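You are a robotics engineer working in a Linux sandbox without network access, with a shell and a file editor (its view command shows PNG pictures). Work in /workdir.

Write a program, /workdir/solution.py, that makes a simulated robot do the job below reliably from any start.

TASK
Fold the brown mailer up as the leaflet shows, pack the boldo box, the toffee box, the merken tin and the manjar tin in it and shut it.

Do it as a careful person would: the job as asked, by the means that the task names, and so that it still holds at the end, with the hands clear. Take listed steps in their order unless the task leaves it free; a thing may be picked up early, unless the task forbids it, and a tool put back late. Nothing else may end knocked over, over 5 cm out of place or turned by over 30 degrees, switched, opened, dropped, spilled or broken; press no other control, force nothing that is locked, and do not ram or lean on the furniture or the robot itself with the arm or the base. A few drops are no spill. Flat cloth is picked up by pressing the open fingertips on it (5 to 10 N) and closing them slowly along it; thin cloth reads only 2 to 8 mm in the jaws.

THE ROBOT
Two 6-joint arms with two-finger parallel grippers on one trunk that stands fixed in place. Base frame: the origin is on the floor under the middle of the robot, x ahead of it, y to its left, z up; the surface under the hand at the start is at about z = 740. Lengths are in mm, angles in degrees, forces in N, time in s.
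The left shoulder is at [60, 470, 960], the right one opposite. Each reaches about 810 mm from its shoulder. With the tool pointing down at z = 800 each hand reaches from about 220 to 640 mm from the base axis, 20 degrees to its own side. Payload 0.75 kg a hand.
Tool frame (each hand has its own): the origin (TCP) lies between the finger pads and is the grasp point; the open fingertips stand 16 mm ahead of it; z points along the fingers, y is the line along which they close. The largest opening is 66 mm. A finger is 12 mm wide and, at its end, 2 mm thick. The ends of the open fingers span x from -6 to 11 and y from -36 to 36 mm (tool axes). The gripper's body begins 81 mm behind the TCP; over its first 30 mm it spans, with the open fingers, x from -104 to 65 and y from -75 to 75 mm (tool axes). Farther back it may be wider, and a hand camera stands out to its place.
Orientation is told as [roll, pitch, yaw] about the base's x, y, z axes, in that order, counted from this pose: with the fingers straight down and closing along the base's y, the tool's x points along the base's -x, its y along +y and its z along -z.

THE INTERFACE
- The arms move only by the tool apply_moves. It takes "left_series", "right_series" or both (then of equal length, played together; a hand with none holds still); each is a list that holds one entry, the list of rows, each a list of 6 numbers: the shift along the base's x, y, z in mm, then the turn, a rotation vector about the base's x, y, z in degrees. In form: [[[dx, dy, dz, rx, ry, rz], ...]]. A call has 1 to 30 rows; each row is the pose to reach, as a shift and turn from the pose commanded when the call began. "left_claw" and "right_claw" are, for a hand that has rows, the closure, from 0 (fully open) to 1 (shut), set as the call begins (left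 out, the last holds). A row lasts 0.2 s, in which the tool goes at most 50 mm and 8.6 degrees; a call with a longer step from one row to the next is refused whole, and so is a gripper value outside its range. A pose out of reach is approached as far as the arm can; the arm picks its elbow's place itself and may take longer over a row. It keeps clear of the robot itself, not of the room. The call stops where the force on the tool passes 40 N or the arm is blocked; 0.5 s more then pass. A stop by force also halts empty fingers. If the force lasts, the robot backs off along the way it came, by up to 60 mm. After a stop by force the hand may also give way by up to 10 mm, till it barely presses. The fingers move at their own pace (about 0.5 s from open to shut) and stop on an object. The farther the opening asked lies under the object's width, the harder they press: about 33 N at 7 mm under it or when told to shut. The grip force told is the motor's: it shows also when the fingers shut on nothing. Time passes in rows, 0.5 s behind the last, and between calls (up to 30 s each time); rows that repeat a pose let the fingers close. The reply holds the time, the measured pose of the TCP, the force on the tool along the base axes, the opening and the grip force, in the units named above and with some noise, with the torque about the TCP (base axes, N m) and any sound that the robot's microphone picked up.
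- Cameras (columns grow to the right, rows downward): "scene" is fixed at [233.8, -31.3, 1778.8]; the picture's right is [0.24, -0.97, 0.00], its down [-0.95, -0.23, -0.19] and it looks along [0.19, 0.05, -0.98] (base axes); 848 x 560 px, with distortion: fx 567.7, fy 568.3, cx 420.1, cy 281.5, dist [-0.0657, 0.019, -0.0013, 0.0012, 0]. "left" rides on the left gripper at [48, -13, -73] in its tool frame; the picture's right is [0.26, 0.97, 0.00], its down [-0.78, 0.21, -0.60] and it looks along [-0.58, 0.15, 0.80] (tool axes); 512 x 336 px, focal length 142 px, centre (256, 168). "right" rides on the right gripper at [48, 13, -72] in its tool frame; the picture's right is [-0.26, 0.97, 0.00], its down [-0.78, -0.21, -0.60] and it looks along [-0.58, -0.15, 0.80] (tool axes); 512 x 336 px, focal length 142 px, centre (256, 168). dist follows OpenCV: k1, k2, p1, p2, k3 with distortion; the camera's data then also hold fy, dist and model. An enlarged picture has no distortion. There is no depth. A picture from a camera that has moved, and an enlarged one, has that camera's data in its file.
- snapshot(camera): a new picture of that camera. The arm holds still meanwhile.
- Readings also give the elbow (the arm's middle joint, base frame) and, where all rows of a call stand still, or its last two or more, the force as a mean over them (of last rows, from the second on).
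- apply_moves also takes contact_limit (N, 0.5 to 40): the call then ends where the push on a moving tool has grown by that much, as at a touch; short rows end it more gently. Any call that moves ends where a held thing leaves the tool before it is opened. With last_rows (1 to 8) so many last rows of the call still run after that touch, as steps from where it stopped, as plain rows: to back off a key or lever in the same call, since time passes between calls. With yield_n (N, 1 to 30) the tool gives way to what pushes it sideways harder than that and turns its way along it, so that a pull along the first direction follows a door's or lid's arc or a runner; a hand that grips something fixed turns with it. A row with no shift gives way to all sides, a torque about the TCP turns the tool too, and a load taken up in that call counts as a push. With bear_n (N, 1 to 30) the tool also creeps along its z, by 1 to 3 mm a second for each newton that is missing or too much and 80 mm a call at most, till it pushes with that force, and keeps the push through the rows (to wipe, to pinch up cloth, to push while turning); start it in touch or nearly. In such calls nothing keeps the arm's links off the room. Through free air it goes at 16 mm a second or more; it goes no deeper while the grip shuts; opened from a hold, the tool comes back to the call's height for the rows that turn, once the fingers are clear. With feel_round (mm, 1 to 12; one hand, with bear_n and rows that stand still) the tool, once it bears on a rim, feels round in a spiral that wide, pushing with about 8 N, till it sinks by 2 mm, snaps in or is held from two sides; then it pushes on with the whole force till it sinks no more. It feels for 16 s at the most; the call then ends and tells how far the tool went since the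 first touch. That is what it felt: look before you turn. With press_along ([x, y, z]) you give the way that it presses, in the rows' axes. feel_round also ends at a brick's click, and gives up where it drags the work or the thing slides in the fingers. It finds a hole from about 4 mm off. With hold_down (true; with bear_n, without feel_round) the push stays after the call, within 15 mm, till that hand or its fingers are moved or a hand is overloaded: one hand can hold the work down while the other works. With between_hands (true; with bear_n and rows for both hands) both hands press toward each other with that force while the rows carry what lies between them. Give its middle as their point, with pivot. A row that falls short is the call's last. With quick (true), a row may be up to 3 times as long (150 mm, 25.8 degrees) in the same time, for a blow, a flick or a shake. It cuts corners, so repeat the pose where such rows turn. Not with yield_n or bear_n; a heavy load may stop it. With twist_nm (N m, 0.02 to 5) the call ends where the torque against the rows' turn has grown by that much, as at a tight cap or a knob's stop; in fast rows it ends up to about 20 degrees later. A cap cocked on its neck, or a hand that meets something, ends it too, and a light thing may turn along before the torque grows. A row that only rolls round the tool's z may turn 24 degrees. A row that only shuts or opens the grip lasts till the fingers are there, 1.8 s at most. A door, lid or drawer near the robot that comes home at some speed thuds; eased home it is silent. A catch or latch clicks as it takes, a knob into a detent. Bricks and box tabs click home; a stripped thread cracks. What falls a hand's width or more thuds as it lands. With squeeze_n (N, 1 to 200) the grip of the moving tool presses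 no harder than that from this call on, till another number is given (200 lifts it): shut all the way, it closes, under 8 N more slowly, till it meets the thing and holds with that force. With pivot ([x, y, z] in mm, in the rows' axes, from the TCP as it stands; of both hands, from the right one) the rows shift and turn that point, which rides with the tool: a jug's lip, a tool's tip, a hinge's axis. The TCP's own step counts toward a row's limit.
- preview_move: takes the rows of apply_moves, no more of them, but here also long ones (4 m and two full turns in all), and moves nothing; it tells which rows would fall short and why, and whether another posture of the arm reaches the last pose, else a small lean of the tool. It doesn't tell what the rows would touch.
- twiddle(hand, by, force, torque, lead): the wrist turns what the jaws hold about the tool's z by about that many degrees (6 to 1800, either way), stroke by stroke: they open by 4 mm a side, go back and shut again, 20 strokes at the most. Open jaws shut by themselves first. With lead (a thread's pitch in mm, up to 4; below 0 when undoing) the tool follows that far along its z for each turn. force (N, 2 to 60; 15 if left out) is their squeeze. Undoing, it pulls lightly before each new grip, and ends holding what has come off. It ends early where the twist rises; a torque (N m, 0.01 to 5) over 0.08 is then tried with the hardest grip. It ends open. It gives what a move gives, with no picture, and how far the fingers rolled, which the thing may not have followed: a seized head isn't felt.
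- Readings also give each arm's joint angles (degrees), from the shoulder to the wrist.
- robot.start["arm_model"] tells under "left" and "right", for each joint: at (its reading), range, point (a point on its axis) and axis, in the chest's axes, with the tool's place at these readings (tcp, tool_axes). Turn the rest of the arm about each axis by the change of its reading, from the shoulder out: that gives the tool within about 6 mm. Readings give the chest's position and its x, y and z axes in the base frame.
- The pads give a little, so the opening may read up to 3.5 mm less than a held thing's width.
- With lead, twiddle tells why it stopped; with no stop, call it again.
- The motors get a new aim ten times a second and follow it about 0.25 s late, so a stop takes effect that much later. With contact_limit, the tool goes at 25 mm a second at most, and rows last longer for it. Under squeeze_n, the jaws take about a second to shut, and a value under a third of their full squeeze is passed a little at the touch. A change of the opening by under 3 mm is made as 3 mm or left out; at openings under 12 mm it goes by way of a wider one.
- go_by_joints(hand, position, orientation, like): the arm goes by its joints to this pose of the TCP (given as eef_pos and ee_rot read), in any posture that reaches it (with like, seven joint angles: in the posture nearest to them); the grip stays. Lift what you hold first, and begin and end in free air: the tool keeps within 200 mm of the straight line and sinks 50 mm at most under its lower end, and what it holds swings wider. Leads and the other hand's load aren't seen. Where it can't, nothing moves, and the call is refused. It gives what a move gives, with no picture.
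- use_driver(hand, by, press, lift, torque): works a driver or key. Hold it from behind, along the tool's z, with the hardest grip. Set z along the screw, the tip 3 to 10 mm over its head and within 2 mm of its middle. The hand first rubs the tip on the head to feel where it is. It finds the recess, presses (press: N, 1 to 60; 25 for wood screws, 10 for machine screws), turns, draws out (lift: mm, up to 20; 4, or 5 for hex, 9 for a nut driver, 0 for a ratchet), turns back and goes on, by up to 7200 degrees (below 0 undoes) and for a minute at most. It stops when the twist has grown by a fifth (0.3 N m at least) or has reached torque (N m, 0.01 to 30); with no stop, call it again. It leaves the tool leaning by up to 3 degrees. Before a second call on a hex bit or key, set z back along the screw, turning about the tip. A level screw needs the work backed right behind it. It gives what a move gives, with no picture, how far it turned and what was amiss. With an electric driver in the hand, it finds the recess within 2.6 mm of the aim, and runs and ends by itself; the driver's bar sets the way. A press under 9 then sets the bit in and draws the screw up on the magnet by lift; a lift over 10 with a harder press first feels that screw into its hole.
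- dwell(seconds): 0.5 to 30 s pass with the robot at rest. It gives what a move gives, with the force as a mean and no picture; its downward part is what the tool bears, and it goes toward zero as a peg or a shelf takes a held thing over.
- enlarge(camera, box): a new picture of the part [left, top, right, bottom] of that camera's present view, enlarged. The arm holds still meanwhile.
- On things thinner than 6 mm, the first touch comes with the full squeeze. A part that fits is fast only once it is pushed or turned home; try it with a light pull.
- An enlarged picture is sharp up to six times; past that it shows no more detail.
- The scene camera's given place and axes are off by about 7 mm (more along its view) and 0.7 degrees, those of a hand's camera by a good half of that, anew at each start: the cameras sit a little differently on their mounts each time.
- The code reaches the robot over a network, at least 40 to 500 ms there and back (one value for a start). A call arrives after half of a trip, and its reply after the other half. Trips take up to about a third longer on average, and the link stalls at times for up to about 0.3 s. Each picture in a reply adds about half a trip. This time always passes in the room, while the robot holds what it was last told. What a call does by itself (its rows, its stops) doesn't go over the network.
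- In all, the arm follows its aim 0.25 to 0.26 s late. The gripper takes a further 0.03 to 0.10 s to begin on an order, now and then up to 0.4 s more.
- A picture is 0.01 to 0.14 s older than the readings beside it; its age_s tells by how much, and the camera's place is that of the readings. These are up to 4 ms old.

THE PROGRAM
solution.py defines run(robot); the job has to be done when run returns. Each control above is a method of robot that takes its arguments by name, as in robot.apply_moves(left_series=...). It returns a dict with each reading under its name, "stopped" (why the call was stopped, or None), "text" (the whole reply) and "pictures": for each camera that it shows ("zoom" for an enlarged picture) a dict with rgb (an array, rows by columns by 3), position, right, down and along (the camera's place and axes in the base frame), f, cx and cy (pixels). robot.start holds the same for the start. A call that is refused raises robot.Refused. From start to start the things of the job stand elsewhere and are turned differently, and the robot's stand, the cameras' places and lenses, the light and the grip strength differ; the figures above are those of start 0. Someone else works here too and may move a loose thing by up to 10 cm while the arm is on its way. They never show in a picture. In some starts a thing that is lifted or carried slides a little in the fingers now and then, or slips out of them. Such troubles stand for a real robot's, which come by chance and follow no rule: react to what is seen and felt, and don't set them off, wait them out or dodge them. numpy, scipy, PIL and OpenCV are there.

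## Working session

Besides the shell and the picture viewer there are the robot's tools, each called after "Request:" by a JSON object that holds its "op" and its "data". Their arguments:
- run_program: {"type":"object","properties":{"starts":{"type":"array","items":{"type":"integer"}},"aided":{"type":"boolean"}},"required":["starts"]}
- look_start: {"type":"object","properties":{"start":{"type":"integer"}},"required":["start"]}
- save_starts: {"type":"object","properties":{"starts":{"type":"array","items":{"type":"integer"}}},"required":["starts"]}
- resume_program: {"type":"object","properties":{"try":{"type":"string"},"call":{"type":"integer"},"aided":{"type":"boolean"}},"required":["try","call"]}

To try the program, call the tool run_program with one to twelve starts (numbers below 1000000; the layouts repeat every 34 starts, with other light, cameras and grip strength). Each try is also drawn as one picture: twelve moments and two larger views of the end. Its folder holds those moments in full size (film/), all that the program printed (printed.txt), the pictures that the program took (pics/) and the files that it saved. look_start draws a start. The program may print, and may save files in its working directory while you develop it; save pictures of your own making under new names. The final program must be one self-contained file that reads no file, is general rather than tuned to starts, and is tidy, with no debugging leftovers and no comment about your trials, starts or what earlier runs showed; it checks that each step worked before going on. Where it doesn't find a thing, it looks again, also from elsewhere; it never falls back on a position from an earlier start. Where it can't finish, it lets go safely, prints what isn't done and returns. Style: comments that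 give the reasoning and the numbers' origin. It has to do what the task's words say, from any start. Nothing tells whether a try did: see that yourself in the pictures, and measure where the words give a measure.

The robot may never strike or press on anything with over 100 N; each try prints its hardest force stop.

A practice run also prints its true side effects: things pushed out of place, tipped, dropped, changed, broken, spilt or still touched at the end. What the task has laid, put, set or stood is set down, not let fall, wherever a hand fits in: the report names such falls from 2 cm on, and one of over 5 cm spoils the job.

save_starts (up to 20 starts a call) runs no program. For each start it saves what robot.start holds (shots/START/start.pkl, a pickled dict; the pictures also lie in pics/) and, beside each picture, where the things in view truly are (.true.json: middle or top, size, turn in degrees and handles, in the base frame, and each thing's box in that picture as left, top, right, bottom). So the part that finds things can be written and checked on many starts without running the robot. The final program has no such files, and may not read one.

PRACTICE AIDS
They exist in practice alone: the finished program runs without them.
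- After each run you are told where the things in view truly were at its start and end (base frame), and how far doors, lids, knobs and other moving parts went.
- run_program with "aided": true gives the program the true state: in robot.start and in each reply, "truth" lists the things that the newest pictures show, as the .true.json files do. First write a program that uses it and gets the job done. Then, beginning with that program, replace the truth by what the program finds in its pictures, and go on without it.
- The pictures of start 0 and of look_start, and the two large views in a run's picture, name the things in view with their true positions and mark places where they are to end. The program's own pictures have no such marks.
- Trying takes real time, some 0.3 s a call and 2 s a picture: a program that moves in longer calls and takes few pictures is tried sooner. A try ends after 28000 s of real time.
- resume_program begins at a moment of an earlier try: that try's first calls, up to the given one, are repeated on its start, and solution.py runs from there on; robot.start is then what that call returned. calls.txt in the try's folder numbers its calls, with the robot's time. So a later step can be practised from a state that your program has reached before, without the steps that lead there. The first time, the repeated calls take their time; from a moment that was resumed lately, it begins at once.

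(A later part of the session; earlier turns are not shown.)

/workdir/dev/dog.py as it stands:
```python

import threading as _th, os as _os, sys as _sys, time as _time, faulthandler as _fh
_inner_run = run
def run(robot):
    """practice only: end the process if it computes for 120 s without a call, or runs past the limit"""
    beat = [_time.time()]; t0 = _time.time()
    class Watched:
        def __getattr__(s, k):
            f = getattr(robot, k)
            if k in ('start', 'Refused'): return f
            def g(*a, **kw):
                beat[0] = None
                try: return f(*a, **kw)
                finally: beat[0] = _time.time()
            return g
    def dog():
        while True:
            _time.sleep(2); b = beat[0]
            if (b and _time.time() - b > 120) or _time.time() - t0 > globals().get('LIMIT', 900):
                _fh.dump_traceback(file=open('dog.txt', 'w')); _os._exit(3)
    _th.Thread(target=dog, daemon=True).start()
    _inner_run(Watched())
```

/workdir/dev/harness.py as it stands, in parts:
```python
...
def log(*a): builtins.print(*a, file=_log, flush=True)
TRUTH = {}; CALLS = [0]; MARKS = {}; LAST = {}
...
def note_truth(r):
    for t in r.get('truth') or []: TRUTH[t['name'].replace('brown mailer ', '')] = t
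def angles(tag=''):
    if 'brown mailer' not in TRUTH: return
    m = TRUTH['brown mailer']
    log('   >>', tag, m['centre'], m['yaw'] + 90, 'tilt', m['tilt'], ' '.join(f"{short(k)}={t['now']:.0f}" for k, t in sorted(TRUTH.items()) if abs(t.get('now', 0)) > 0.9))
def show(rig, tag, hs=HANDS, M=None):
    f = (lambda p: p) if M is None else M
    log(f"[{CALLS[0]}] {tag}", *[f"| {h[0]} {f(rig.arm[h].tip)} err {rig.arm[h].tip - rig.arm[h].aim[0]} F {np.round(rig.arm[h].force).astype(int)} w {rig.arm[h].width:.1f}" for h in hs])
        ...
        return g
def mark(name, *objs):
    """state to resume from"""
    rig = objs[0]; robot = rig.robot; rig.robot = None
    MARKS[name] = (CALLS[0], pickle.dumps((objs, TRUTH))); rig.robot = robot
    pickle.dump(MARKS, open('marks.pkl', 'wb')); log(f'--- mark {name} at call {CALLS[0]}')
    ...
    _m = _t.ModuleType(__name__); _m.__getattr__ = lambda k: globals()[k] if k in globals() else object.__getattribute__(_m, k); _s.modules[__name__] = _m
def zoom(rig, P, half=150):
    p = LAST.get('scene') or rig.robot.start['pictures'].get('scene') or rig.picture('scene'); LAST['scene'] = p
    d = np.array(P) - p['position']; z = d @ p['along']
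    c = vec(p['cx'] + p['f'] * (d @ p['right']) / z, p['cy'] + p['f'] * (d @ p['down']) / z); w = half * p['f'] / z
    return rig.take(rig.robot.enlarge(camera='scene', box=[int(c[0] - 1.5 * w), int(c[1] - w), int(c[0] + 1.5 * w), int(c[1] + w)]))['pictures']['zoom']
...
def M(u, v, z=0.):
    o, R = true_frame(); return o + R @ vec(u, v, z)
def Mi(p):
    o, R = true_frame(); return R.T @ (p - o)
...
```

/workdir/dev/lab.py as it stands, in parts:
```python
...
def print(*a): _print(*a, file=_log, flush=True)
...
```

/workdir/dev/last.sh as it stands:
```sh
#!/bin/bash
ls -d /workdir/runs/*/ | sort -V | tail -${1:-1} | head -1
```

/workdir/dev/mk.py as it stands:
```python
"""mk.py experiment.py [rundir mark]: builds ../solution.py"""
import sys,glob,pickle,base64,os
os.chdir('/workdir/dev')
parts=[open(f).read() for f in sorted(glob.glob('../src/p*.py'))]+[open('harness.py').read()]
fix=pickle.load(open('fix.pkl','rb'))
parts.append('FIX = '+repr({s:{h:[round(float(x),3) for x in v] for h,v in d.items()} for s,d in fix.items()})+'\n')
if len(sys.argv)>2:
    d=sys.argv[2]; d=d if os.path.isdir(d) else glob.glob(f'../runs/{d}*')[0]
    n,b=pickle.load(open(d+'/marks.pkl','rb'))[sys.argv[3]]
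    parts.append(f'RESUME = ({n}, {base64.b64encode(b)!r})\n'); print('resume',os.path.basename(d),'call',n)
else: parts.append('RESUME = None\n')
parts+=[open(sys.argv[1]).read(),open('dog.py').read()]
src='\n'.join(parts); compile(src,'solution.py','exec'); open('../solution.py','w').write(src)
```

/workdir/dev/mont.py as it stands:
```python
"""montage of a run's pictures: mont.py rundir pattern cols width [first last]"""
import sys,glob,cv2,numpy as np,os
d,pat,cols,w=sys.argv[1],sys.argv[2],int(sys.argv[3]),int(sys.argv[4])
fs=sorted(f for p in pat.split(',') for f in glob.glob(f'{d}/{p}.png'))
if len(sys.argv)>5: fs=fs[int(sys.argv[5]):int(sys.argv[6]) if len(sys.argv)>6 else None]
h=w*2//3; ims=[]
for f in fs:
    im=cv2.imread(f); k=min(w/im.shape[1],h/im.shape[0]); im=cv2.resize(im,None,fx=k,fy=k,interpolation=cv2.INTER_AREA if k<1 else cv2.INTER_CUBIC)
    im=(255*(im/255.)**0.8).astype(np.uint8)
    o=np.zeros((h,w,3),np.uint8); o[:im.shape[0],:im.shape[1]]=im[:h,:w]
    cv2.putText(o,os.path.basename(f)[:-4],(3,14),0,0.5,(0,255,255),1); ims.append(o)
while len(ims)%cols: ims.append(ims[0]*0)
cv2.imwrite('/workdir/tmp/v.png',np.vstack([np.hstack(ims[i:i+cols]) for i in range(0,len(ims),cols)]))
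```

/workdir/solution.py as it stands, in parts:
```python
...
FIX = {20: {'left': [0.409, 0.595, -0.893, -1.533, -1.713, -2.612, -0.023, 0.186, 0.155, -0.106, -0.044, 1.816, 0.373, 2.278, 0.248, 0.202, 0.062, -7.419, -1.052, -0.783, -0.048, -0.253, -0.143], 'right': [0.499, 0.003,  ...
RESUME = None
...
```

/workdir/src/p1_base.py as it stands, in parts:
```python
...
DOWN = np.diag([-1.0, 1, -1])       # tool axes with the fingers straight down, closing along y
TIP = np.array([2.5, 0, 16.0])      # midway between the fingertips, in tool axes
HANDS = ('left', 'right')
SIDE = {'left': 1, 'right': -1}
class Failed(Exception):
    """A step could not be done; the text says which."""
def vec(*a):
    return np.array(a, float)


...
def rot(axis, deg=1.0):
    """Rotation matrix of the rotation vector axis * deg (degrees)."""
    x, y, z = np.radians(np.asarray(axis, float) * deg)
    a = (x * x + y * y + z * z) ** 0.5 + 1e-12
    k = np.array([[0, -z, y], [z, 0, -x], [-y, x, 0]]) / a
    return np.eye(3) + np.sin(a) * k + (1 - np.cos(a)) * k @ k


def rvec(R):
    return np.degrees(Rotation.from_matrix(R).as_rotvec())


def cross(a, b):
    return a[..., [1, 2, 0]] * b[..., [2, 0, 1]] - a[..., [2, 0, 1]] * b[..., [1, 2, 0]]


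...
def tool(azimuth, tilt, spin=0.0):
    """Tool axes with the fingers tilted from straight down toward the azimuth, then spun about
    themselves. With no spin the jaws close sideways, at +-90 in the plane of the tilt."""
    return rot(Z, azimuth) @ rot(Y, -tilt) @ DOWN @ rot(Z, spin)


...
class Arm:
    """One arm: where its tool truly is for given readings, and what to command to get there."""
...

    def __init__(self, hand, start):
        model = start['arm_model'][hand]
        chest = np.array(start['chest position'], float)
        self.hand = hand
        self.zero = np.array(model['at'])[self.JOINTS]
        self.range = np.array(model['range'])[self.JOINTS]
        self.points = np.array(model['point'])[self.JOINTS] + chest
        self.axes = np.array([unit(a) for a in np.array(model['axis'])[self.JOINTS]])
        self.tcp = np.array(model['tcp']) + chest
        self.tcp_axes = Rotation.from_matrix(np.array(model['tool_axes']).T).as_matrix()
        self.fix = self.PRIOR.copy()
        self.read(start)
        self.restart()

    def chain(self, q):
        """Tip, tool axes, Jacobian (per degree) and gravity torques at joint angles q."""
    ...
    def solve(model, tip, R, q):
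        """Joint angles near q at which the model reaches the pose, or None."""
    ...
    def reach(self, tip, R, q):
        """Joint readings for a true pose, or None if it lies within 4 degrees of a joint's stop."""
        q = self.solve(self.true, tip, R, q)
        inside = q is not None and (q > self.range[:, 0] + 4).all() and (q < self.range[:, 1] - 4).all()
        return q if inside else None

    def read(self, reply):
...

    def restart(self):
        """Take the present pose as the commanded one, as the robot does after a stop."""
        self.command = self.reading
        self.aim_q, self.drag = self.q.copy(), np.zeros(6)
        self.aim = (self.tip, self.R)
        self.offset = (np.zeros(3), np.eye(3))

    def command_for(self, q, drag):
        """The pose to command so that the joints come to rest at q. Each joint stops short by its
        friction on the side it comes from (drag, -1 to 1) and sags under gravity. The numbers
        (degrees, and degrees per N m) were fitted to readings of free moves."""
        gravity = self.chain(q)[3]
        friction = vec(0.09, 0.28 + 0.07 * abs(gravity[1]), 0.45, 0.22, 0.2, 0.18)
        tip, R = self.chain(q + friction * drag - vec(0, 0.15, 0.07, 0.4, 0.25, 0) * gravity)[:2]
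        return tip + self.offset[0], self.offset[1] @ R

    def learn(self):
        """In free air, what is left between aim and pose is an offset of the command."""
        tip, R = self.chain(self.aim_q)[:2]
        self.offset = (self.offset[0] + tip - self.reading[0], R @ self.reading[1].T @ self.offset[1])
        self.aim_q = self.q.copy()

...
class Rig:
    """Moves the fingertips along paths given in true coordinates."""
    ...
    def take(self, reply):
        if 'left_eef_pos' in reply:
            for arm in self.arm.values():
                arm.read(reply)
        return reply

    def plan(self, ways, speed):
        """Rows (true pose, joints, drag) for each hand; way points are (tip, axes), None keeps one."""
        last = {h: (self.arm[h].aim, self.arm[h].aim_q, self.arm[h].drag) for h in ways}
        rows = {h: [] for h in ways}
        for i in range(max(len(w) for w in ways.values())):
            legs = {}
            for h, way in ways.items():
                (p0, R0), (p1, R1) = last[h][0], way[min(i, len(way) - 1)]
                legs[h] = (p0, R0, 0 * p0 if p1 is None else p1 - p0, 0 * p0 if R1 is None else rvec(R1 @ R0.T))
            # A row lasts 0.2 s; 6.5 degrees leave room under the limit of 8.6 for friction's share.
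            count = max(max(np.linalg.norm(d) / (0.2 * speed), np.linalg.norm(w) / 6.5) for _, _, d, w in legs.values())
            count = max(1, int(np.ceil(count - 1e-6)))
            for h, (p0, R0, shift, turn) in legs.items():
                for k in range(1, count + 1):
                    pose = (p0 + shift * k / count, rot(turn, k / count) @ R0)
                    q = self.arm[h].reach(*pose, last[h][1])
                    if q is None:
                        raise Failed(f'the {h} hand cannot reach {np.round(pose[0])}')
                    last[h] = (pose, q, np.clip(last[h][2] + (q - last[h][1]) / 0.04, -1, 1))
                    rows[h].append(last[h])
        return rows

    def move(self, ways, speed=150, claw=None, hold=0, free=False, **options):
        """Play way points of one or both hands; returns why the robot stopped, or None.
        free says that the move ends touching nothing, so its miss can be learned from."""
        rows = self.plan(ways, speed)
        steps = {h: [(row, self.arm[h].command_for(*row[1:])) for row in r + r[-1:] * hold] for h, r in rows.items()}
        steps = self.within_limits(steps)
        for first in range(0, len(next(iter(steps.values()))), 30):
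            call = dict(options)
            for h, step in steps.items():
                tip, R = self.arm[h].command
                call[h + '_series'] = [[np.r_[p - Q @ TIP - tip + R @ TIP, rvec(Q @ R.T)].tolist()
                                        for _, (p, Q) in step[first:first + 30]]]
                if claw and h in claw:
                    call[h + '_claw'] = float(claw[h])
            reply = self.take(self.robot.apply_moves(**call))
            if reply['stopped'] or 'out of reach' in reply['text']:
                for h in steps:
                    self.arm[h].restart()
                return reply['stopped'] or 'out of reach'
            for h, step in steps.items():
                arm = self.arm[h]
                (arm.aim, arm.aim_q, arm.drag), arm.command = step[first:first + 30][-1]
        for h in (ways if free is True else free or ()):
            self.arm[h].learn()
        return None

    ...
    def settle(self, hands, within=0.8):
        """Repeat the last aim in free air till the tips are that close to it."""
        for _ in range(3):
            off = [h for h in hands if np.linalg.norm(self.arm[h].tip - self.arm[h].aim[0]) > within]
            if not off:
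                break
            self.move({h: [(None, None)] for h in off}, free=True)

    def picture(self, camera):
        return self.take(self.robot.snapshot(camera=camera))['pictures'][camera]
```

```bash
cd /workdir/dev; cat > an6.py <<'EOF'
import pickle
exec(open('../src/p1_base.py').read())
np.set_printoptions(precision=3,suppress=True,linewidth=200)
for st in (20,23,14):
    am,T,data=pickle.load(open(f'../runs/009_start{st}/data.pkl','rb'))
    start=pickle.load(open(f'../shots/{st}/start.pkl','rb'))
    for h in HANDS:
        a=Arm(h,start); rows=[]
        for d in data:
            if d['h']!=h: continue
            a.read(d['r']); p,R=d['cmd']; qc=a.solve(a.chain,p+R@TIP+[0,0,6],R,a.q)
            tip,Rr,J,g=a.chain(a.q); F=a.force; Tq=np.array(d['r'][h+'_wrist_torque'])+np.cross(-Rr@TIP/1000,F)
            tau=np.degrees(J[:3].T@F)/1000+J[3:].T@Tq
            rows.append((qc-a.q,tau,g,np.linalg.inv(J)))
        dq,tau,g,Ji=map(np.array,zip(*rows)); o=[]
        for j in range(6):
            A=np.c_[tau[:,j],g[:,j],Ji[:,j,:]*.1]; x=np.linalg.solve(A.T@A+1e-4*np.eye(8),A.T@dq[:,j]); o.append((x[0],x[1],np.std(A@x-dq[:,j]),np.std(tau[:,j])))
        o=np.array(o); print(st,h[0],'deg/Nm',o[:,0],'sag',o[:,1],'res',o[:,2],'tau sd',o[:,3])
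EOF
timeout 100 python3 an6.py
```

```text
20 l deg/Nm [-0.044 -0.158 -0.125 -0.044  0.066 -0.062] sag [ 0.    -0.004 -0.122 -0.428  1.424 -5.135] res [0.154 0.584 0.251 0.349 0.296 0.382] tau sd [0.775 1.168 3.1   0.278 2.015 0.054]
20 r deg/Nm [-0.046 -0.073 -0.138 -0.104  0.097  1.14 ] sag [  0.     -0.013  -0.114   0.779   0.894 -10.216] res [0.147 0.704 0.391 0.338 0.32  0.348] tau sd [0.804 1.46  3.66  0.314 2.42  0.054]
23 l deg/Nm [-0.03  -0.092 -0.137 -0.02   0.082 -0.233] sag [ 0.     0.01  -0.034 -1.424  0.827 -5.828] res [0.194 0.612 0.368 0.402 0.385 0.444] tau sd [0.853 1.326 3.378 0.298 2.104 0.059]
23 r deg/Nm [-0.08  -0.162 -0.12  -0.377  0.083  0.146] sag [ 0.    -0.019 -0.002  0.843  1.779  0.952] res [0.185 0.662 0.646 0.326 0.479 0.335] tau sd [0.776 1.48  3.148 0.266 2.086 0.057]
14 l deg/Nm [ 0.002 -0.156 -0.117  0.014  0.042  1.085] sag [ 0.    -0.019 -0.07  -0.887  0.336  0.158] res [0.173 0.611 0.267 0.391 0.228 0.361] tau sd [0.776 1.159 3.207 0.297 2.039 0.053]
14 r deg/Nm [-0.047 -0.094 -0.146 -0.62   0.088  1.67 ] sag [ 0.     0.034 -0.125  0.721 -0.082 -1.229] res [0.194 0.712 0.36  0.327 0.396 0.386] tau sd [0.884 1.384 3.541 0.291 2.364 0.057]
```

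```bash
cd /workdir/src && python3 - <<'EOF'
s=open('p1_base.py').read()
a=s.index("    def restart(self):"); b=s.index("    def learn(self):")
s=s[:a]+'''    def restart(self):
        """Take the present pose as the commanded one, as the robot does after a stop."""
        self.command = self.reading
        self.aim, self.push = (self.tip, self.R), np.zeros(3)
        self.aim_q, self.strain, self.drag = self.q.copy(), np.zeros(6), np.zeros(6)
        self.offset = (np.zeros(3), np.eye(3))

    def strain_for(self, q, push):
        """How far the soft joints must be commanded beyond q for the tip to push with that force."""
        return self.GIVE * (np.degrees(self.chain(q)[2][:3].T) @ push / 1000)

    def command_for(self, q, strain, drag):
        """The pose to command so that the joints come to rest at q. Each joint stops short by its
        friction on the side it comes from (drag, -1 to 1) and sags under gravity. The numbers
        (degrees, and degrees per N m) were fitted to readings of free moves."""
        gravity = self.chain(q)[3]
        friction = vec(0.09, 0.28 + 0.07 * abs(gravity[1]), 0.45, 0.22, 0.2, 0.18)
        tip, R = self.chain(q + strain + friction * drag - vec(0, 0.15, 0.07, 0.4, 0.25, 0) * gravity)[:2]
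        return tip + self.offset[0], self.offset[1] @ R

'''+s[b:]
s=s.replace("""
    def __init__(self, hand, start):""","""    GIVE = vec(0.3, 0.16, 0.14, 0.4, 0.3, 1.0)     # of the joints' servos, degrees per N m

    def __init__(self, hand, start):""")
a=s.index("    def plan(self"); b=s.index("    def move(self")
s=s[:a]+'''    def plan(self, ways, speed):
        """Rows for each hand. A way point is (tip, axes) or (tip, axes, force to push with);
        None keeps the tip or the axes as they are."""
        last = {h: (a.aim, a.push, a.aim_q, a.strain, a.drag) for h, a in self.arm.items() if h in ways}
        rows = {h: [] for h in ways}
        for i in range(max(len(w) for w in ways.values())):
            legs = {}
            for h, way in ways.items():
                (p0, R0), f0 = last[h][:2]
                p1, R1, f1 = (*way[min(i, len(way) - 1)], np.zeros(3))[:3]
                legs[h] = (np.zeros(3) if p1 is None else p1 - p0, np.zeros(3) if R1 is None else rvec(R1 @ R0.T), f1 - f0)
            # A row lasts 0.2 s; 6.5 degrees leave room under the limit of 8.6 for friction's share.
            count = max(max(np.linalg.norm(leg, axis=1) / (0.2 * speed, 6.5, 5)) for leg in legs.values())
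            count = max(1, int(np.ceil(count - 1e-6)))
            for h, (shift, turn, rise) in legs.items():
                for _ in range(count):
                    (p, R), push, q0, strain0, drag = last[h]
                    pose, push = (p + shift / count, rot(turn, 1 / count) @ R), push + rise / count
                    q = self.arm[h].reach(*pose, q0)
                    if q is None:
                        raise Failed(f'the {h} hand cannot reach {np.round(pose[0])}')
                    strain = self.arm[h].strain_for(q, push)
                    last[h] = (pose, push, q, strain, np.clip(drag + (q + strain - q0 - strain0) / 0.04, -1, 1))
                    rows[h].append(last[h])
        return rows

'''+s[b:]
s=s.replace("command_for(*row[1:])","command_for(*row[2:])").replace("(arm.aim, arm.aim_q, arm.drag), arm.command =","(arm.aim, arm.push, arm.aim_q, arm.strain, arm.drag), arm.command =")
open('p1_base.py','w').write(s)
s=open('../dev/harness.py').read()
a=s.index("def mark("); b=s.index("def zoom(")
s=s[:a]+'''def _flat(o):
    if isinstance(o, Logged) or type(o).__name__ == 'Watched': return ('@robot',)
    if globals().get(type(o).__name__) is type(o): return ('@obj', id(o), type(o).__name__, _flat(o.__dict__))
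    if type(o) is dict: return {k: _flat(v) for k, v in o.items()}
    if type(o) in (list, tuple): return type(o)(_flat(v) for v in o)
    return o
def _build(o, robot, seen):
    if type(o) is tuple and o and isinstance(o[0], str) and o[0] == '@robot': return robot
    if type(o) is tuple and o and isinstance(o[0], str) and o[0] == '@obj':
        if o[1] not in seen:
            c = globals()[o[2]]; seen[o[1]] = x = c.__new__(c); x.__dict__.update(_build(o[3], robot, seen))
        return seen[o[1]]
    if type(o) is dict: return {k: _build(v, robot, seen) for k, v in o.items()}
    if type(o) in (list, tuple): return type(o)(_build(v, robot, seen) for v in o)
    return o
def mark(name, obj):
    """state to resume from"""
    sc = {k: v for k, v in LAST.get('scene', {}).items() if k != 'rgb'}
    MARKS[name] = (CALLS[0], pickle.dumps((_flat(obj), TRUTH, sc)))
    pickle.dump(MARKS, open('marks.pkl', 'wb')); log(f'--- mark {name} at call {CALLS[0]}')
def restore(robot):
    CALLS[0] = RESUME[0]; obj, truth, sc = pickle.loads(base64.b64decode(RESUME[1]))
    TRUTH.update(truth); note_truth(robot.start); LAST['scene'] = sc
    return _build(obj, robot, {})
'''+s[b:]
open('../dev/harness.py','w').write(s)
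EOF
cd ../dev; cat > e2.py <<'EOF'
LIMIT = 500
@guarded
def run(robot):
    rig = Rig(robot); L, R = rig.arm['left'], rig.arm['right']
    for h in HANDS:
        a = rig.arm[h]; a.fix = np.array(FIX[20][h]); a.read(robot.start); a.restart()
    rig.move({'left': [(vec(330, 400, 960), DOWN)], 'right': [(vec(330, -400, 960), DOWN)]}, 200, free=True); show(rig, 'park')
    zoom(rig, M(80, 0), 220); angles()
    mark('park', rig)
    rig.move({'right': [(M(0, -60, 25), tool(90, 15))], 'left': [(M(0, 280, 60), tool(-90, 30, -90))]}, 200, claw={'right': 1}, free=True); show(rig, 'above', M=Mi)
    P = M(0, -60, 4)
    for f in (0, 5, 10, 15):
        rig.move({'right': [(P, None, -f * Z)]}, 40); show(rig, f'f{f}', ['right'], Mi); angles()
    mark('hold', rig)
    # lower finger's tip is 35 mm from the middle
    for tilt in (30,):
        Rt = tool(-90, tilt, -90); low = Rt[:, 1] * 35 * -np.sign(Rt[2, 1]); O = M(0, 0)
        def at(v, z, f=0): return [(O + vec(0, v, z) - low, Rt, -f * Z)]
        rig.move({'left': at(238, 15)}, 100, free=True); rig.settle(['left']); show(rig, 'pre', ['left'], lambda p: Mi(p + low))
        for v, z, f in ((238, 4, 0), (238, 0, 0), (238, 0, 4), (228, 0, 4), (224, 0, 4), (220, 0, 4), (216, 0, 4), (212, 0, 4), (212, 3, 0), (212, 8, 0), (208, 20, 0), (200, 35, 0)):
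            rig.move({'left': at(v, z, f)}, 40); show(rig, f'{v} {z}', ['left'], lambda p: Mi(p + low)); angles()
        zoom(rig, M(0, 150), 120); rig.picture('left')
EOF
python3 mk.py e2.py
```

```text
(no output)
```

Request:
{"op": "run_program", "data": {"starts": [20], "aided": true}}

```text
start 20: the program ran to its end; ended at 27 s after 23 calls; force stops 1, the hardest at 40 N; side effects: parcel is still touched; picture: runs/011_start20/film.png
truly, at the start (base frame, mm): brown mailer middle [313.0, 2.0, 741.0], turned -90.0 degrees; boldo box middle [413.0, 261.0, 755.0], turned -174.0 degrees; brown mailer inside top [317.0, 2.0, 743.0], turned -90.0 degrees; toffee box middle [558.0, 157.0, 751.0], turned 59.0 degrees; merken tin middle [308.0, -301.0, 755.0], turned -153.0 degrees; manjar tin middle [527.0, -396.0, 755.0], turned -165.0 degrees; brown mailer left outer wall middle [312.0, 135.0, 741.0], turned to -0.0 degrees (shut 90.0, open 0.0); brown mailer left back ear middle [397.0, 128.0, 741.0], turned to 0.0 degrees (shut 90.0, open 0.0); brown mailer left wall top middle [312.0, 168.0, 741.0], turned to 0.0 degrees (shut 90.0, open 0.0); brown mailer left inner wall middle [311.0, 200.0, 741.0], turned to 0.0 degrees (shut 90.0, open 0.0); brown mailer left front ear middle [227.0, 127.0, 741.0], turned to -0.0 degrees (shut 90.0, open 0.0); brown mailer back wall middle [399.0, 3.0, 741.0], turned to -0.0 degrees (shut 90.0, open 0.0); brown mailer front wall middle [227.0, 2.0, 741.0], turned to 0.0 degrees (shut 90.0, open 0.0); brown mailer left lid wing middle [483.0, 117.0, 741.0], turned to 0.0 degrees (shut 90.0, open 0.0); brown mailer right inner wall middle [314.0, -196.0, 741.0], turned to 0.0 degrees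 (shut 90.0, open 0.0); brown mailer right wall top middle [314.0, -164.0, 741.0], turned to 0.0 degrees (shut 90.0, open 0.0)
truly, at the end (base frame, mm): brown mailer middle [316.0, -11.0, 741.0], turned -90.0 degrees; boldo box middle [413.0, 261.0, 755.0], turned -174.0 degrees; brown mailer inside top [320.0, -11.0, 743.0], turned -90.0 degrees; toffee box middle [558.0, 157.0, 751.0], turned 59.0 degrees; merken tin middle [308.0, -301.0, 755.0], turned -153.0 degrees; manjar tin middle [527.0, -396.0, 755.0], turned -165.0 degrees; brown mailer left inner wall middle [316.0, 187.0, 744.0], turned to 1.1 degrees (shut 90.0, open 0.0); brown mailer left wall top middle [316.0, 155.0, 742.0], turned to 1.2 degrees (shut 90.0, open 0.0); brown mailer right outer wall middle [316.0, -144.0, 742.0], turned to 0.0 degrees (shut 90.0, open 0.0); brown mailer left outer wall middle [316.0, 122.0, 742.0], turned to 0.7 degrees (shut 90.0, open 0.0); brown mailer front wall middle [230.0, -11.0, 742.0], turned to 0.1 degrees (shut 90.0, open 0.0); brown mailer back wall middle [402.0, -11.0, 741.0], turned to -0.0 degrees (shut 90.0, open 0.0); brown mailer right front ear middle [232.0, -136.0, 742.0], turned to 0.0 degrees (shut 90.0, open 0.0); brown mailer right back ear middle [401.0, -136.0, 742.0], turned to 0.0 degrees (shut 90.0, open 0.0); brown mailer right wall top middle [316.0, -177.0, 742.0], turned to 0.0 degrees (shut 90.0, open 0.0); brown mailer left back ear middle [401.0, 114.0, 742.0], turned to 0.0 degrees (shut 90.0, open 0.0)
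truly, parts that move: brown mailer left outer wall turns from 90 (shut) to 0 (open) degrees: -0 at the start, -0 to 0.9 on the way, 0.7 at the end; brown mailer left back ear turns from 90 (shut) to 0 (open) degrees: 0 at the start, 0 to 0 on the way, 0 at the end; brown mailer left wall top turns from 90 (shut) to 0 (open) degrees: 0 at the start, 0 to 1.2 on the way, 1.2 at the end; brown mailer left inner wall turns from 90 (shut) to 0 (open) degrees: 0 at the start, 0 to 1.1 on the way, 1.1 at the end; brown mailer left front ear turns from 90 (shut) to 0 (open) degrees: -0 at the start, -0 to -0 on the way, -0 at the end; brown mailer back wall turns from 90 (shut) to 0 (open) degrees: -0 at the start, -0 to -0 on the way, -0 at the end; brown mailer front wall turns from 90 (shut) to 0 (open) degrees: 0 at the start, 0 to 0.1 on the way, 0.1 at the end; brown mailer left lid wing turns from 90 (shut) to 0 (open) degrees: 0 at the start, 0 to 0 on the way, 0 at the end
```

```bash
cd /workdir; d=$(dev/last.sh); echo $d; cat $d/log.txt
```

```text
/workdir/runs/011_start20/
[1] park | l [329.4 399.  968.8] err [-0.6 -1.   8.8] F [ 9 -2  2] w 66.0 | r [ 331.5 -399.4  967.7] err [1.5 0.6 7.7] F [10  4  3] w 66.0
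   >>  [313.0, 2.0, 741.0] 0.0 tilt 0 
--- mark park at call 2
[3] above | l [  0.2 280.4  59.1] err [ 0.2  0.4 -0.9] F [2 1 4] w 66.0 | r [ -2.9 -61.3  23.8] err [-2.9 -1.3 -1.2] F [ -7 -10   4] w 0.0
[4] f0 | r [  1.3 -59.8   4.4] err [1.3 0.2 0.4] F [-4 -8  5] w 0.0
   >>  [313.0, 2.0, 741.0] 0.0 tilt 0 
[5] f5 | r [  1.2 -59.9   4.1] err [1.2 0.1 0.1] F [0 0 7] w 0.0
   >>  [313.0, 2.0, 741.0] 0.0 tilt 0 
[6] f10 | r [  1.2 -59.9   4.1] err [1.2 0.1 0.1] F [ 4  4 11] w 0.0
   >>  [313.0, 2.0, 741.0] 0.0 tilt 0 
[7] f15 | r [  1.3 -60.    4. ] err [ 1.3  0.  -0. ] F [ 4  4 16] w 0.0
   >>  [313.0, 2.0, 741.0] 0.0 tilt 0 
--- mark hold at call 7
[9] pre | l [  0.2 237.8  14.9] err [ 0.2 -0.2 -0.1] F [-1  1 -5] w 66.0
[10] 238 4 | l [ -1.1 239.1   3.8] err [-1.1  1.1 -0.2] F [0 0 4] w 66.0
   >>  [313.0, 2.0, 741.0] 0.0 tilt 0 
[11] 238 0 | l [ -1.  239.4   0.1] err [-1.   1.4  0.1] F [-8  6 11] w 65.8
   >>  [313.0, 2.0, 741.0] 0.0 tilt 0 
[12] 238 0 | l [ -0.8 239.7   0. ] err [-0.8  1.7  0. ] F [-2  2 12] w 65.3
   >>  [313.0, 2.0, 741.0] 0.0 tilt 0 
[13] 228 0 | l [  0.7 239.   -0.1] err [ 0.7 11.  -0.1] F [-16  19  21] w 66.0
   >>  [313.0, 2.0, 741.0] 0.0 tilt 0 
   ![14] stops so far: 1, the hardest at 40 N / stopped in row 1 (left hand): the force on the tool passed its limit at 40 N (the readings are from after the stop); the commanded pose is now the measured one
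[14] 224 0 | l [  1.8 238.9  -0.2] err [0. 0. 0.] F [-1  2  2] w 65.8
   >>  [313.0, 2.0, 741.0] 0.0 tilt 0 
   ![15] stops so far: 1, the hardest at 40 N
[15] 220 0 | l [  3.8 225.4   2. ] err [4.8 4.4 2. ] F [-10  12  14] w 66.0
   >>  [314.0, 1.0, 741.0] 0.0 tilt 0 
   ![16] stops so far: 1, the hardest at 40 N
[16] 216 0 | l [  3.7 225.4   2. ] err [5.7 5.4 2. ] F [-6  8  9] w 66.0
   >>  [315.0, -2.0, 741.0] 0.0 tilt 0 
   ![17] stops so far: 1, the hardest at 40 N
[17] 212 0 | l [  3.4 226.3   2.2] err [6.4 4.3 2.2] F [-6  9 10] w 66.0
   >>  [316.0, -8.0, 741.0] 0.0 tilt 0 
   ![18] stops so far: 1, the hardest at 40 N
[18] 212 3 | l [  3.4 225.7   5.4] err [6.4 1.7 2.4] F [ 2  3 -9] w 66.0
   >>  [316.0, -10.0, 741.0] 0.0 tilt 0 
   ![19] stops so far: 1, the hardest at 40 N
[19] 212 8 | l [  0.3 222.4  12.1] err [ 3.3 -2.6  4.1] F [ 3 -1 -9] w 66.0
   >>  [316.0, -11.0, 742.0] 0.0 tilt 0 Lin=1 Ltop=1
   ![20] stops so far: 1, the hardest at 40 N
[20] 208 20 | l [ -0.  217.5  24.8] err [ 3.  -3.5  4.8] F [ 1 -1 -8] w 66.0
   >>  [316.0, -11.0, 741.0] 0.0 tilt 0 Lin=1 Ltop=1
   ![21] stops so far: 1, the hardest at 40 N
[21] 200 35 | l [ -0.1 211.   38.4] err [ 2.9 -2.   3.4] F [ 0  0 -8] w 66.0
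   >>  [316.0, -11.0, 741.0] 0.0 tilt 0 Lin=1 Ltop=1
```

```bash
cd /workdir/dev; cat > e3.py <<'EOF'
LIMIT = 500
@guarded
def run(robot):
    rig = restore(robot); L, R = rig.arm['left'], rig.arm['right']
    O = M(0, 0)
    Rt = tool(-90, 15, -90); low = Rt[:, 1] * 33 * -np.sign(Rt[2, 1])
    def at(v, z, fv=0, fz=0, Rt=Rt):
        low = Rt[:, 1] * 33 * -np.sign(Rt[2, 1])
        return (O + vec(0, v, z) - low, Rt, vec(0, fv, fz))
    def go(tag, *w, speed=40, **k):
        rig.move({'left': list(w)}, speed, **k); show(rig, tag, ['left'], lambda p: Mi(p + low)); angles()
    go('pre', at(228, 12), speed=100, free=True); rig.settle(['left'])
    go('down', at(228, 1)); go('touch', at(228, 0.5, 0, -2))
    go('fwd', at(224.5, 1.2)); go('push', at(224.5, 1.2, -5))
    r = 224.5 - 103.4
    for th in (2, 5, 10, 20, 40, 60, 80, 95):
        c, s = np.cos(np.radians(th)), np.sin(np.radians(th)); f = 5 if th < 10 else 2 if th < 30 else 0
        rr = r - (0 if th < 10 else 5)
        go(f'th{th}', at(103.4 + rr * c, 1.4 + rr * s, -f * c, -f * s), speed=60)
        if th in (20, 60): zoom(rig, M(0, 120), 130)
    go('back', at(170, 125), speed=60); zoom(rig, M(0, 120), 130)
    rig.take(robot.dwell(seconds=10)); angles('10s')
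EOF
python3 mk.py e3.py 011 hold
```

```text
resume 011_start20 call 7
```

Request:
{"op": "resume_program", "data": {"try": "011_start20", "call": 7, "aided": true}}

```text
start 20: the program ran to its end; ended at 41 s after 19 calls; force stops 0; side effects: parcel is still touched; picture: runs/012_start20/film.png
truly, at the start (base frame, mm): brown mailer middle [313.0, 2.0, 741.0], turned -90.0 degrees; boldo box middle [413.0, 261.0, 755.0], turned -174.0 degrees; brown mailer inside top [317.0, 2.0, 743.0], turned -90.0 degrees; toffee box middle [558.0, 157.0, 751.0], turned 59.0 degrees; merken tin middle [308.0, -301.0, 755.0], turned -153.0 degrees; manjar tin middle [527.0, -396.0, 755.0], turned -165.0 degrees; brown mailer left outer wall middle [312.0, 135.0, 741.0], turned to -0.0 degrees (shut 90.0, open 0.0); brown mailer left back ear middle [397.0, 128.0, 741.0], turned to 0.0 degrees (shut 90.0, open 0.0); brown mailer left wall top middle [312.0, 168.0, 741.0], turned to 0.0 degrees (shut 90.0, open 0.0); brown mailer left inner wall middle [311.0, 200.0, 741.0], turned to 0.0 degrees (shut 90.0, open 0.0); brown mailer left front ear middle [227.0, 127.0, 741.0], turned to -0.0 degrees (shut 90.0, open 0.0); brown mailer back wall middle [399.0, 3.0, 741.0], turned to -0.0 degrees (shut 90.0, open 0.0); brown mailer front wall middle [227.0, 2.0, 741.0], turned to 0.0 degrees (shut 90.0, open 0.0); brown mailer left lid wing middle [483.0, 117.0, 741.0], turned to 0.0 degrees (shut 90.0, open 0.0); brown mailer right inner wall middle [314.0, -196.0, 741.0], turned to 0.0 degrees (shut 90.0, open 0.0); brown mailer right wall top middle [314.0, -164.0, 741.0], turned to 0.0 degrees (shut 90.0, open 0.0)
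truly, at the end (base frame, mm): brown mailer middle [313.0, 2.0, 741.0], turned -90.0 degrees; boldo box middle [413.0, 261.0, 755.0], turned -174.0 degrees; brown mailer inside top [317.0, 2.0, 743.0], turned -90.0 degrees; toffee box middle [558.0, 157.0, 751.0], turned 59.0 degrees; merken tin middle [308.0, -301.0, 755.0], turned -153.0 degrees; manjar tin middle [527.0, -396.0, 755.0], turned -165.0 degrees; brown mailer right outer wall middle [313.0, -131.0, 741.0], turned to 0.0 degrees (shut 90.0, open 0.0); brown mailer right wall top middle [313.0, -164.0, 741.0], turned to -0.0 degrees (shut 90.0, open 0.0); brown mailer right back ear middle [398.0, -123.0, 741.0], turned to 0.0 degrees (shut 90.0, open 0.0); brown mailer right front ear middle [228.0, -123.0, 742.0], turned to 0.0 degrees (shut 90.0, open 0.0); brown mailer back wall middle [399.0, 2.0, 741.0], turned to 0.0 degrees (shut 90.0, open 0.0); brown mailer front wall middle [227.0, 2.0, 742.0], turned to 0.0 degrees (shut 90.0, open 0.0); brown mailer right inner wall middle [313.0, -196.0, 742.0], turned to -0.0 degrees (shut 90.0, open 0.0); brown mailer left outer wall middle [312.0, 135.0, 742.0], turned to 0.4 degrees (shut 90.0, open 0.0); brown mailer left wall top middle [312.0, 168.0, 742.0], turned to -0.3 degrees (shut 90.0, open 0.0); brown mailer left inner wall middle [312.0, 200.0, 742.0], turned to -0.1 degrees (shut 90.0, open 0.0)
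truly, parts that move: brown mailer left outer wall turns from 90 (shut) to 0 (open) degrees: -0 at the start, -0 to 4.6 on the way, 0.4 at the end; brown mailer left back ear turns from 90 (shut) to 0 (open) degrees: 0 at the start, 0 to 0 on the way, -0 at the end; brown mailer left wall top turns from 90 (shut) to 0 (open) degrees: 0 at the start, -0.3 to 4.7 on the way, -0.3 at the end; brown mailer left inner wall turns from 90 (shut) to 0 (open) degrees: 0 at the start, -0.1 to 4.3 on the way, -0.1 at the end; brown mailer left front ear turns from 90 (shut) to 0 (open) degrees: -0 at the start, -0 to -0 on the way, -0 at the end; brown mailer back wall turns from 90 (shut) to 0 (open) degrees: -0 at the start, -0 to -0 on the way, 0 at the end; brown mailer front wall turns from 90 (shut) to 0 (open) degrees: 0 at the start, 0 to 0 on the way, 0 at the end; brown mailer left lid wing turns from 90 (shut) to 0 (open) degrees: 0 at the start, 0 to 0 on the way, 0 at the end
```

```bash
cd /workdir; d=$(dev/last.sh); echo $d; cat $d/log.txt; python3 dev/mont.py $d 'pics/0*_zoom' 3 500
```

```text
/workdir/runs/012_start20/
[8] pre | l [  1.4 228.   11.6] err [ 1.4 -0.  -0.4] F [-6  6  2] w 66.0
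   >>  [313.0, 2.0, 741.0] 0.0 tilt 0 
[10] down | l [ -1.2 229.    0.8] err [-1.2  1.  -0.2] F [ 2 -1  7] w 66.0
   >>  [313.0, 2.0, 741.0] 0.0 tilt 0 
[11] touch | l [ -1.  229.1   0.7] err [-1.   1.1  0.2] F [ 2 -1 11] w 66.0
   >>  [313.0, 2.0, 741.0] 0.0 tilt 0 
[12] fwd | l [  0.4 224.9   0.8] err [ 0.4  0.4 -0.4] F [-7  6  3] w 66.0
   >>  [313.0, 2.0, 741.0] 0.0 tilt 0 
[13] push | l [  0.6 224.6   0.9] err [ 0.6  0.1 -0.3] F [-1  4 -8] w 66.0
   >>  [313.0, 2.0, 741.0] 0.0 tilt 0 
[14] th2 | l [  1.  224.3   5.8] err [ 1.  -0.1  0.2] F [  1   1 -10] w 66.0
   >>  [313.0, 2.0, 741.0] 0.0 tilt 0 Lout=2
[15] th5 | l [  0.8 224.   11.9] err [ 0.8 -0.  -0.1] F [ -1   2 -10] w 66.0
   >>  [313.0, 2.0, 741.0] 0.0 tilt 0 Lin=2 Lout=4 Ltop=2
[16] th10 | l [  1.  222.8  19.5] err [ 1.  5. -2.] F [ -1   4 -10] w 66.0
   >>  [313.0, 2.0, 741.0] 0.0 tilt 0 Lin=4 Lout=5 Ltop=5
[17] th20 | l [  1.1 214.8  40.8] err [ 1.1  2.3 -0.4] F [ 1  0 -7] w 66.0
   >>  [313.0, 2.0, 741.0] 0.0 tilt 0 
[19] th40 | l [  0.  193.   77.4] err [0.  0.7 1.4] F [ 1  0 -8] w 66.0
   >>  [313.0, 2.0, 741.0] 0.0 tilt 0 
[20] th60 | l [  0.1 162.6 101.3] err [ 0.1  1.2 -0.6] F [-7  8  1] w 66.0
   >>  [313.0, 2.0, 741.0] 0.0 tilt 0 
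[22] th80 | l [ -0.9 124.3 115.4] err [-0.9  0.7 -0.3] F [-7  8 -1] w 66.0
   >>  [313.0, 2.0, 741.0] 0.0 tilt 0 
[23] th95 | l [ -0.   94.  116.1] err [-0.   0.7 -1. ] F [-7  9 -1] w 66.0
   >>  [313.0, 2.0, 741.0] 0.0 tilt 0 
[24] back | l [ -1.1 170.9 124.6] err [-1.1  0.9 -0.4] F [ 9 -9 -2] w 66.0
   >>  [313.0, 2.0, 741.0] 0.0 tilt 0 
   >> 10s [313.0, 2.0, 741.0] 0.0 tilt 0 
```

```bash
cd /workdir/src; cat > p2_model.py <<'EOF'

# ---------------------------------------------------------------- the mailer

# Flat blank, measured in enlarged pictures: u runs from the floor's middle toward the lid, v to the
# left, w up from the card's middle plane. A panel: its parent, a point and the direction of its
# crease (a positive turn folds it up), and its outline; the left half is given, the right mirrored.
CARD = 2.8
FRONT, LID, TUCK, TUCK_END = 56.5, 115.4, 225.0, 276.5          # creases along u
WING, EAR, OUTER, TOP, INNER, INNER_END = 91.8, 99.8, 103.4, 162.3, 169.0, 224.5    # along v
FRONT_END = 114.0
ACROSS = {
    'floor': (None, None, None, [(FRONT, OUTER), (-FRONT, OUTER)]),
    'front': ('floor', (-FRONT, 0), Y, [(-FRONT, EAR), (-FRONT_END, EAR), (-FRONT_END, 11), (-106, 7), (-104, 0)]),
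    'back': ('floor', (FRONT, 0), -Y, [(LID, EAR), (FRONT, EAR)]),
    'lid': ('back', (LID, 0), -Y, [(TUCK, WING), (LID, WING)]),
    'tuck': ('lid', (TUCK, 0), -Y, [(TUCK_END, 66), (274.9, 74), (270.3, 80.8), (263.5, 85.4), (255.5, 87), (TUCK, 87)]),
}
SIDEWAYS = {
    'front ear': ('front', (0, EAR), X, [(-59.5, EAR), (-59.5, 146.5), (-64, 151), (-97, 151), (-111, 127), (-112.5, EAR)]),
    'back ear': ('back', (0, EAR), X, [(112.5, EAR), (111, 127), (97, 151), (64, 151), (59.5, 146.5), (59.5, EAR)]),
    'outer': ('floor', (0, OUTER), X, [(57.5, OUTER), (57.5, TOP), (-57.5, TOP), (-57.5, OUTER)]),
    'top': ('outer', (0, TOP), X, [(53.5, TOP), (53.5, INNER), (-53.5, INNER), (-53.5, TOP)]),
    'inner': ('top', (0, INNER), X, [(53.2, INNER), (50, INNER_END), (-50, INNER_END), (-53.2, INNER)]),
    'wing': ('lid', (0, WING), X, [(218, WING), (200, 141), (164, 141), (141, 127), (129.5, 116.5), (122, 107), (116.5, WING)]),
}


def all_panels():
    panels = {}
    for name, (parent, point, axis, half) in ACROSS.items():
        panels[name] = (parent, point, axis, np.array(half + [(u, -v) for u, v in half[::-1] if v]))
    for hand, s in SIDE.items():
        for name, (parent, point, axis, outline) in SIDEWAYS.items():
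            parent = parent if parent in ACROSS else f'{hand} {parent}'
            panels[f'{hand} {name}'] = (parent, (0, s * point[1]), s * axis, np.array(outline[::s]) * (1, s))
    return panels


PANELS = all_panels()


class Mailer:
    """Where the mailer lies and how far each crease is folded."""

    def __init__(self, origin, yaw, folds=None):
        self.origin, self.yaw = np.array(origin, float), yaw       # the table under the floor's middle
        self.folds = {name: 0.0 for name in PANELS if name != 'floor'} | (folds or {})

    def but(self, folds):
        return Mailer(self.origin, self.yaw, self.folds | folds)

    def at(self, u, v, z=0.0):
        """A point given in the mailer's own axes, z above the table."""
        return self.origin + rot(Z, self.yaw) @ vec(u, v, z)

    def along(self, u, v, z=0.0):
        return rot(Z, self.yaw) @ vec(u, v, z)

    def own(self, point):
        return rot(Z, -self.yaw) @ (point - self.origin)

    def frame(self, name):
        """Turn and shift that take a panel's flat (u, v, w) to the base frame."""
        parent, point, axis, _ = PANELS[name]
        if parent is None:
            return rot(Z, self.yaw), self.origin + CARD / 2 * Z
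        R, t = self.frame(parent)
        turn, point = rot(axis, self.folds[name]), vec(*point, 0)
        return R @ turn, t + R @ (point - turn @ point)

    def on(self, name, u, v, w=0.0):
        R, t = self.frame(name)
        return R @ vec(u, v, w) + t
EOF
cd ../dev; cat >> harness.py <<'EOF'
def truth_mailer():
    m = TRUTH['brown mailer']; f = {}
    for k, t in TRUTH.items():
        if 'now' in t:
            n = k.replace(' wall top', ' top').replace(' wall', '').replace('lid wing', 'wing').replace(' flap', ''); f[n] = t['now']
    return Mailer([*m['centre'][:2], 740], m['yaw'] + 90, f)
EOF
cat > e3.py <<'EOF'
LIMIT = 500
@guarded
def run(robot):
    rig = restore(robot); L, R = rig.arm['left'], rig.arm['right']
    O = M(0, 0)
    Rt = tool(-90, 8, -90); low = Rt[:, 1] * 33 * -np.sign(Rt[2, 1])
    def at(v, z, fv=0, fz=0, Rt=Rt):
        low = Rt[:, 1] * 33 * -np.sign(Rt[2, 1])
        return (O + vec(0, v, z) - low, Rt, vec(0, fv, fz))
    def edge(): return Mi(truth_mailer().on('left inner', 0, INNER_END))
    def go(tag, *w, speed=40, **k):
        rig.move({'left': list(w)}, speed, **k); show(rig, tag, ['left'], lambda p: Mi(p + low)); angles(str(edge()))
    go('pre', at(227, 12), speed=100, free=True); rig.settle(['left'])
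    go('touch', at(227, 0.5), at(227, 0.5, 0, -2))
    go('push', at(224.5, 0.6), at(224.5, 0.6, -5))
    def arc(th, r, f):
        c, s = np.cos(np.radians(th)), np.sin(np.radians(th)); return at(103.4 + r * c, 0.6 + r * s, -f * c, -f * s)
    go('10', arc(5, 121, 5), arc(10, 120.5, 5), speed=60)
    go('20', arc(15, 120, 5), arc(20, 119, 5), speed=60)
    go('30', arc(25, 118, 5), arc(30, 117, 5), speed=60)
    zoom(rig, M(0, 120), 130)
    go('off', arc(30, 135, 0), speed=60)
    rig.take(robot.dwell(seconds=5)); angles('5s')
    mark('set', rig)
EOF
python3 mk.py e3.py 011 hold
```

```text
resume 011_start20 call 7
```

Request:
{"op": "resume_program", "data": {"try": "011_start20", "call": 7, "aided": true}}

```text
start 20: the program ran to its end; ended at 26 s after 9 calls; force stops 0; side effects: parcel is still touched; picture: runs/013_start20/film.png
truly, at the start (base frame, mm): brown mailer middle [313.0, 2.0, 741.0], turned -90.0 degrees; boldo box middle [413.0, 261.0, 755.0], turned -174.0 degrees; brown mailer inside top [317.0, 2.0, 743.0], turned -90.0 degrees; toffee box middle [558.0, 157.0, 751.0], turned 59.0 degrees; merken tin middle [308.0, -301.0, 755.0], turned -153.0 degrees; manjar tin middle [527.0, -396.0, 755.0], turned -165.0 degrees; brown mailer left outer wall middle [312.0, 135.0, 741.0], turned to -0.0 degrees (shut 90.0, open 0.0); brown mailer left back ear middle [397.0, 128.0, 741.0], turned to 0.0 degrees (shut 90.0, open 0.0); brown mailer left wall top middle [312.0, 168.0, 741.0], turned to 0.0 degrees (shut 90.0, open 0.0); brown mailer left inner wall middle [311.0, 200.0, 741.0], turned to 0.0 degrees (shut 90.0, open 0.0); brown mailer left front ear middle [227.0, 127.0, 741.0], turned to -0.0 degrees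 (shut 90.0, open 0.0); brown mailer back wall middle [399.0, 3.0, 741.0], turned to -0.0 degrees (shut 90.0, open 0.0); brown mailer front wall middle [227.0, 2.0, 741.0], turned to 0.0 degrees (shut 90.0, open 0.0); brown mailer left lid wing middle [483.0, 117.0, 741.0], turned to 0.0 degrees (shut 90.0, open 0.0); brown mailer right inner wall middle [314.0, -196.0, 741.0], turned to 0.0 degrees (shut 90.0, open 0.0); brown mailer right wall top middle [314.0, -164.0, 741.0], turned to 0.0 degrees (shut 90.0, open 0.0)
truly, at the end (base frame, mm): brown mailer middle [313.0, 2.0, 741.0], turned -90.0 degrees; boldo box middle [413.0, 261.0, 755.0], turned -174.0 degrees; brown mailer inside top [317.0, 2.0, 743.0], turned -90.0 degrees; toffee box middle [558.0, 157.0, 751.0], turned 59.0 degrees; merken tin middle [308.0, -301.0, 755.0], turned -153.0 degrees; manjar tin middle [527.0, -396.0, 755.0], turned -165.0 degrees; brown mailer right outer wall middle [313.0, -131.0, 741.0], turned to 0.0 degrees (shut 90.0, open 0.0); brown mailer left inner wall middle [312.0, 200.0, 742.0], turned to 0.1 degrees (shut 90.0, open 0.0); brown mailer left wall top middle [312.0, 168.0, 742.0], turned to -0.0 degrees (shut 90.0, open 0.0); brown mailer right wall top middle [313.0, -164.0, 742.0], turned to -0.0 degrees (shut 90.0, open 0.0); brown mailer left outer wall middle [312.0, 135.0, 742.0], turned to 0.0 degrees (shut 90.0, open 0.0); brown mailer right back ear middle [398.0, -122.0, 741.0], turned to 0.0 degrees (shut 90.0, open 0.0); brown mailer right front ear middle [229.0, -123.0, 742.0], turned to 0.0 degrees (shut 90.0, open 0.0); brown mailer back wall middle [399.0, 3.0, 741.0], turned to 0.0 degrees (shut 90.0, open 0.0); brown mailer front wall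 middle [227.0, 2.0, 742.0], turned to 0.0 degrees (shut 90.0, open 0.0); brown mailer right inner wall middle [314.0, -196.0, 742.0], turned to -0.0 degrees (shut 90.0, open 0.0)
truly, parts that move: brown mailer left outer wall turns from 90 (shut) to 0 (open) degrees: -0 at the start, -0 to 5.6 on the way, 0 at the end; brown mailer left back ear turns from 90 (shut) to 0 (open) degrees: 0 at the start, 0 to 0 on the way, -0 at the end; brown mailer left wall top turns from 90 (shut) to 0 (open) degrees: 0 at the start, 0 to 4 on the way, -0 at the end; brown mailer left inner wall turns from 90 (shut) to 0 (open) degrees: 0 at the start, 0 to 3.5 on the way, 0.1 at the end; brown mailer left front ear turns from 90 (shut) to 0 (open) degrees: -0 at the start, -0 to -0 on the way, -0 at the end; brown mailer back wall turns from 90 (shut) to 0 (open) degrees: -0 at the start, -0 to -0 on the way, 0 at the end; brown mailer front wall turns from 90 (shut) to 0 (open) degrees: 0 at the start, 0 to 0 on the way, 0 at the end; brown mailer left lid wing turns from 90 (shut) to 0 (open) degrees: 0 at the start, 0 to 0 on the way, 0 at the end
```

```bash
cd /workdir; d=$(dev/last.sh); echo $d; cat $d/log.txt; python3 dev/mont.py $d 'pics/0*_zoom' 3 500
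```

```text
/workdir/runs/013_start20/
[8] pre | l [  0.2 227.   11.9] err [ 0.2  0.  -0.1] F [-6  6  2] w 66.0
   >> [  0.  224.5   1.4] [313.0, 2.0, 741.0] 0.0 tilt 0 
[9] touch | l [ -0.5 227.1   0. ] err [-0.5  0.1 -0.5] F [ 2 -2  5] w 65.8
   >> [  0.  224.5   1.4] [313.0, 2.0, 741.0] 0.0 tilt 0 
[10] push | l [  0.7 224.5   1.3] err [ 0.7 -0.   0.7] F [-3  5 -8] w 66.0
   >> [  0.  224.5   2. ] [313.0, 2.0, 741.0] 0.0 tilt 0 
[11] 10 | l [  0.7 223.   20.7] err [ 0.7  0.9 -0.8] F [-1  3 -9] w 66.0
   >> [  0.  222.7  20.8] [313.0, 2.0, 741.0] 0.0 tilt 0 Lin=4 Lout=6 Ltop=4
[12] 20 | l [  0.5 212.4  42.7] err [ 0.5 -2.8  1.4] F [ 1 -1 -8] w 66.0
   >> [  0.  224.5   1.5] [313.0, 2.0, 741.0] 0.0 tilt 0 
[13] 30 | l [ -0.  202.8  59.5] err [-0.  -1.9  0.4] F [ 0 -1 -8] w 66.0
   >> [  0.  224.5   1.5] [313.0, 2.0, 741.0] 0.0 tilt 0 
[15] off | l [ -0.2 221.3  67.9] err [-0.2  1.  -0.2] F [ 7 -8 -6] w 66.0
   >> [  0.  224.5   1.5] [313.0, 2.0, 741.0] 0.0 tilt 0 
   >> 5s [313.0, 2.0, 741.0] 0.0 tilt 0 
--- mark set at call 16
```

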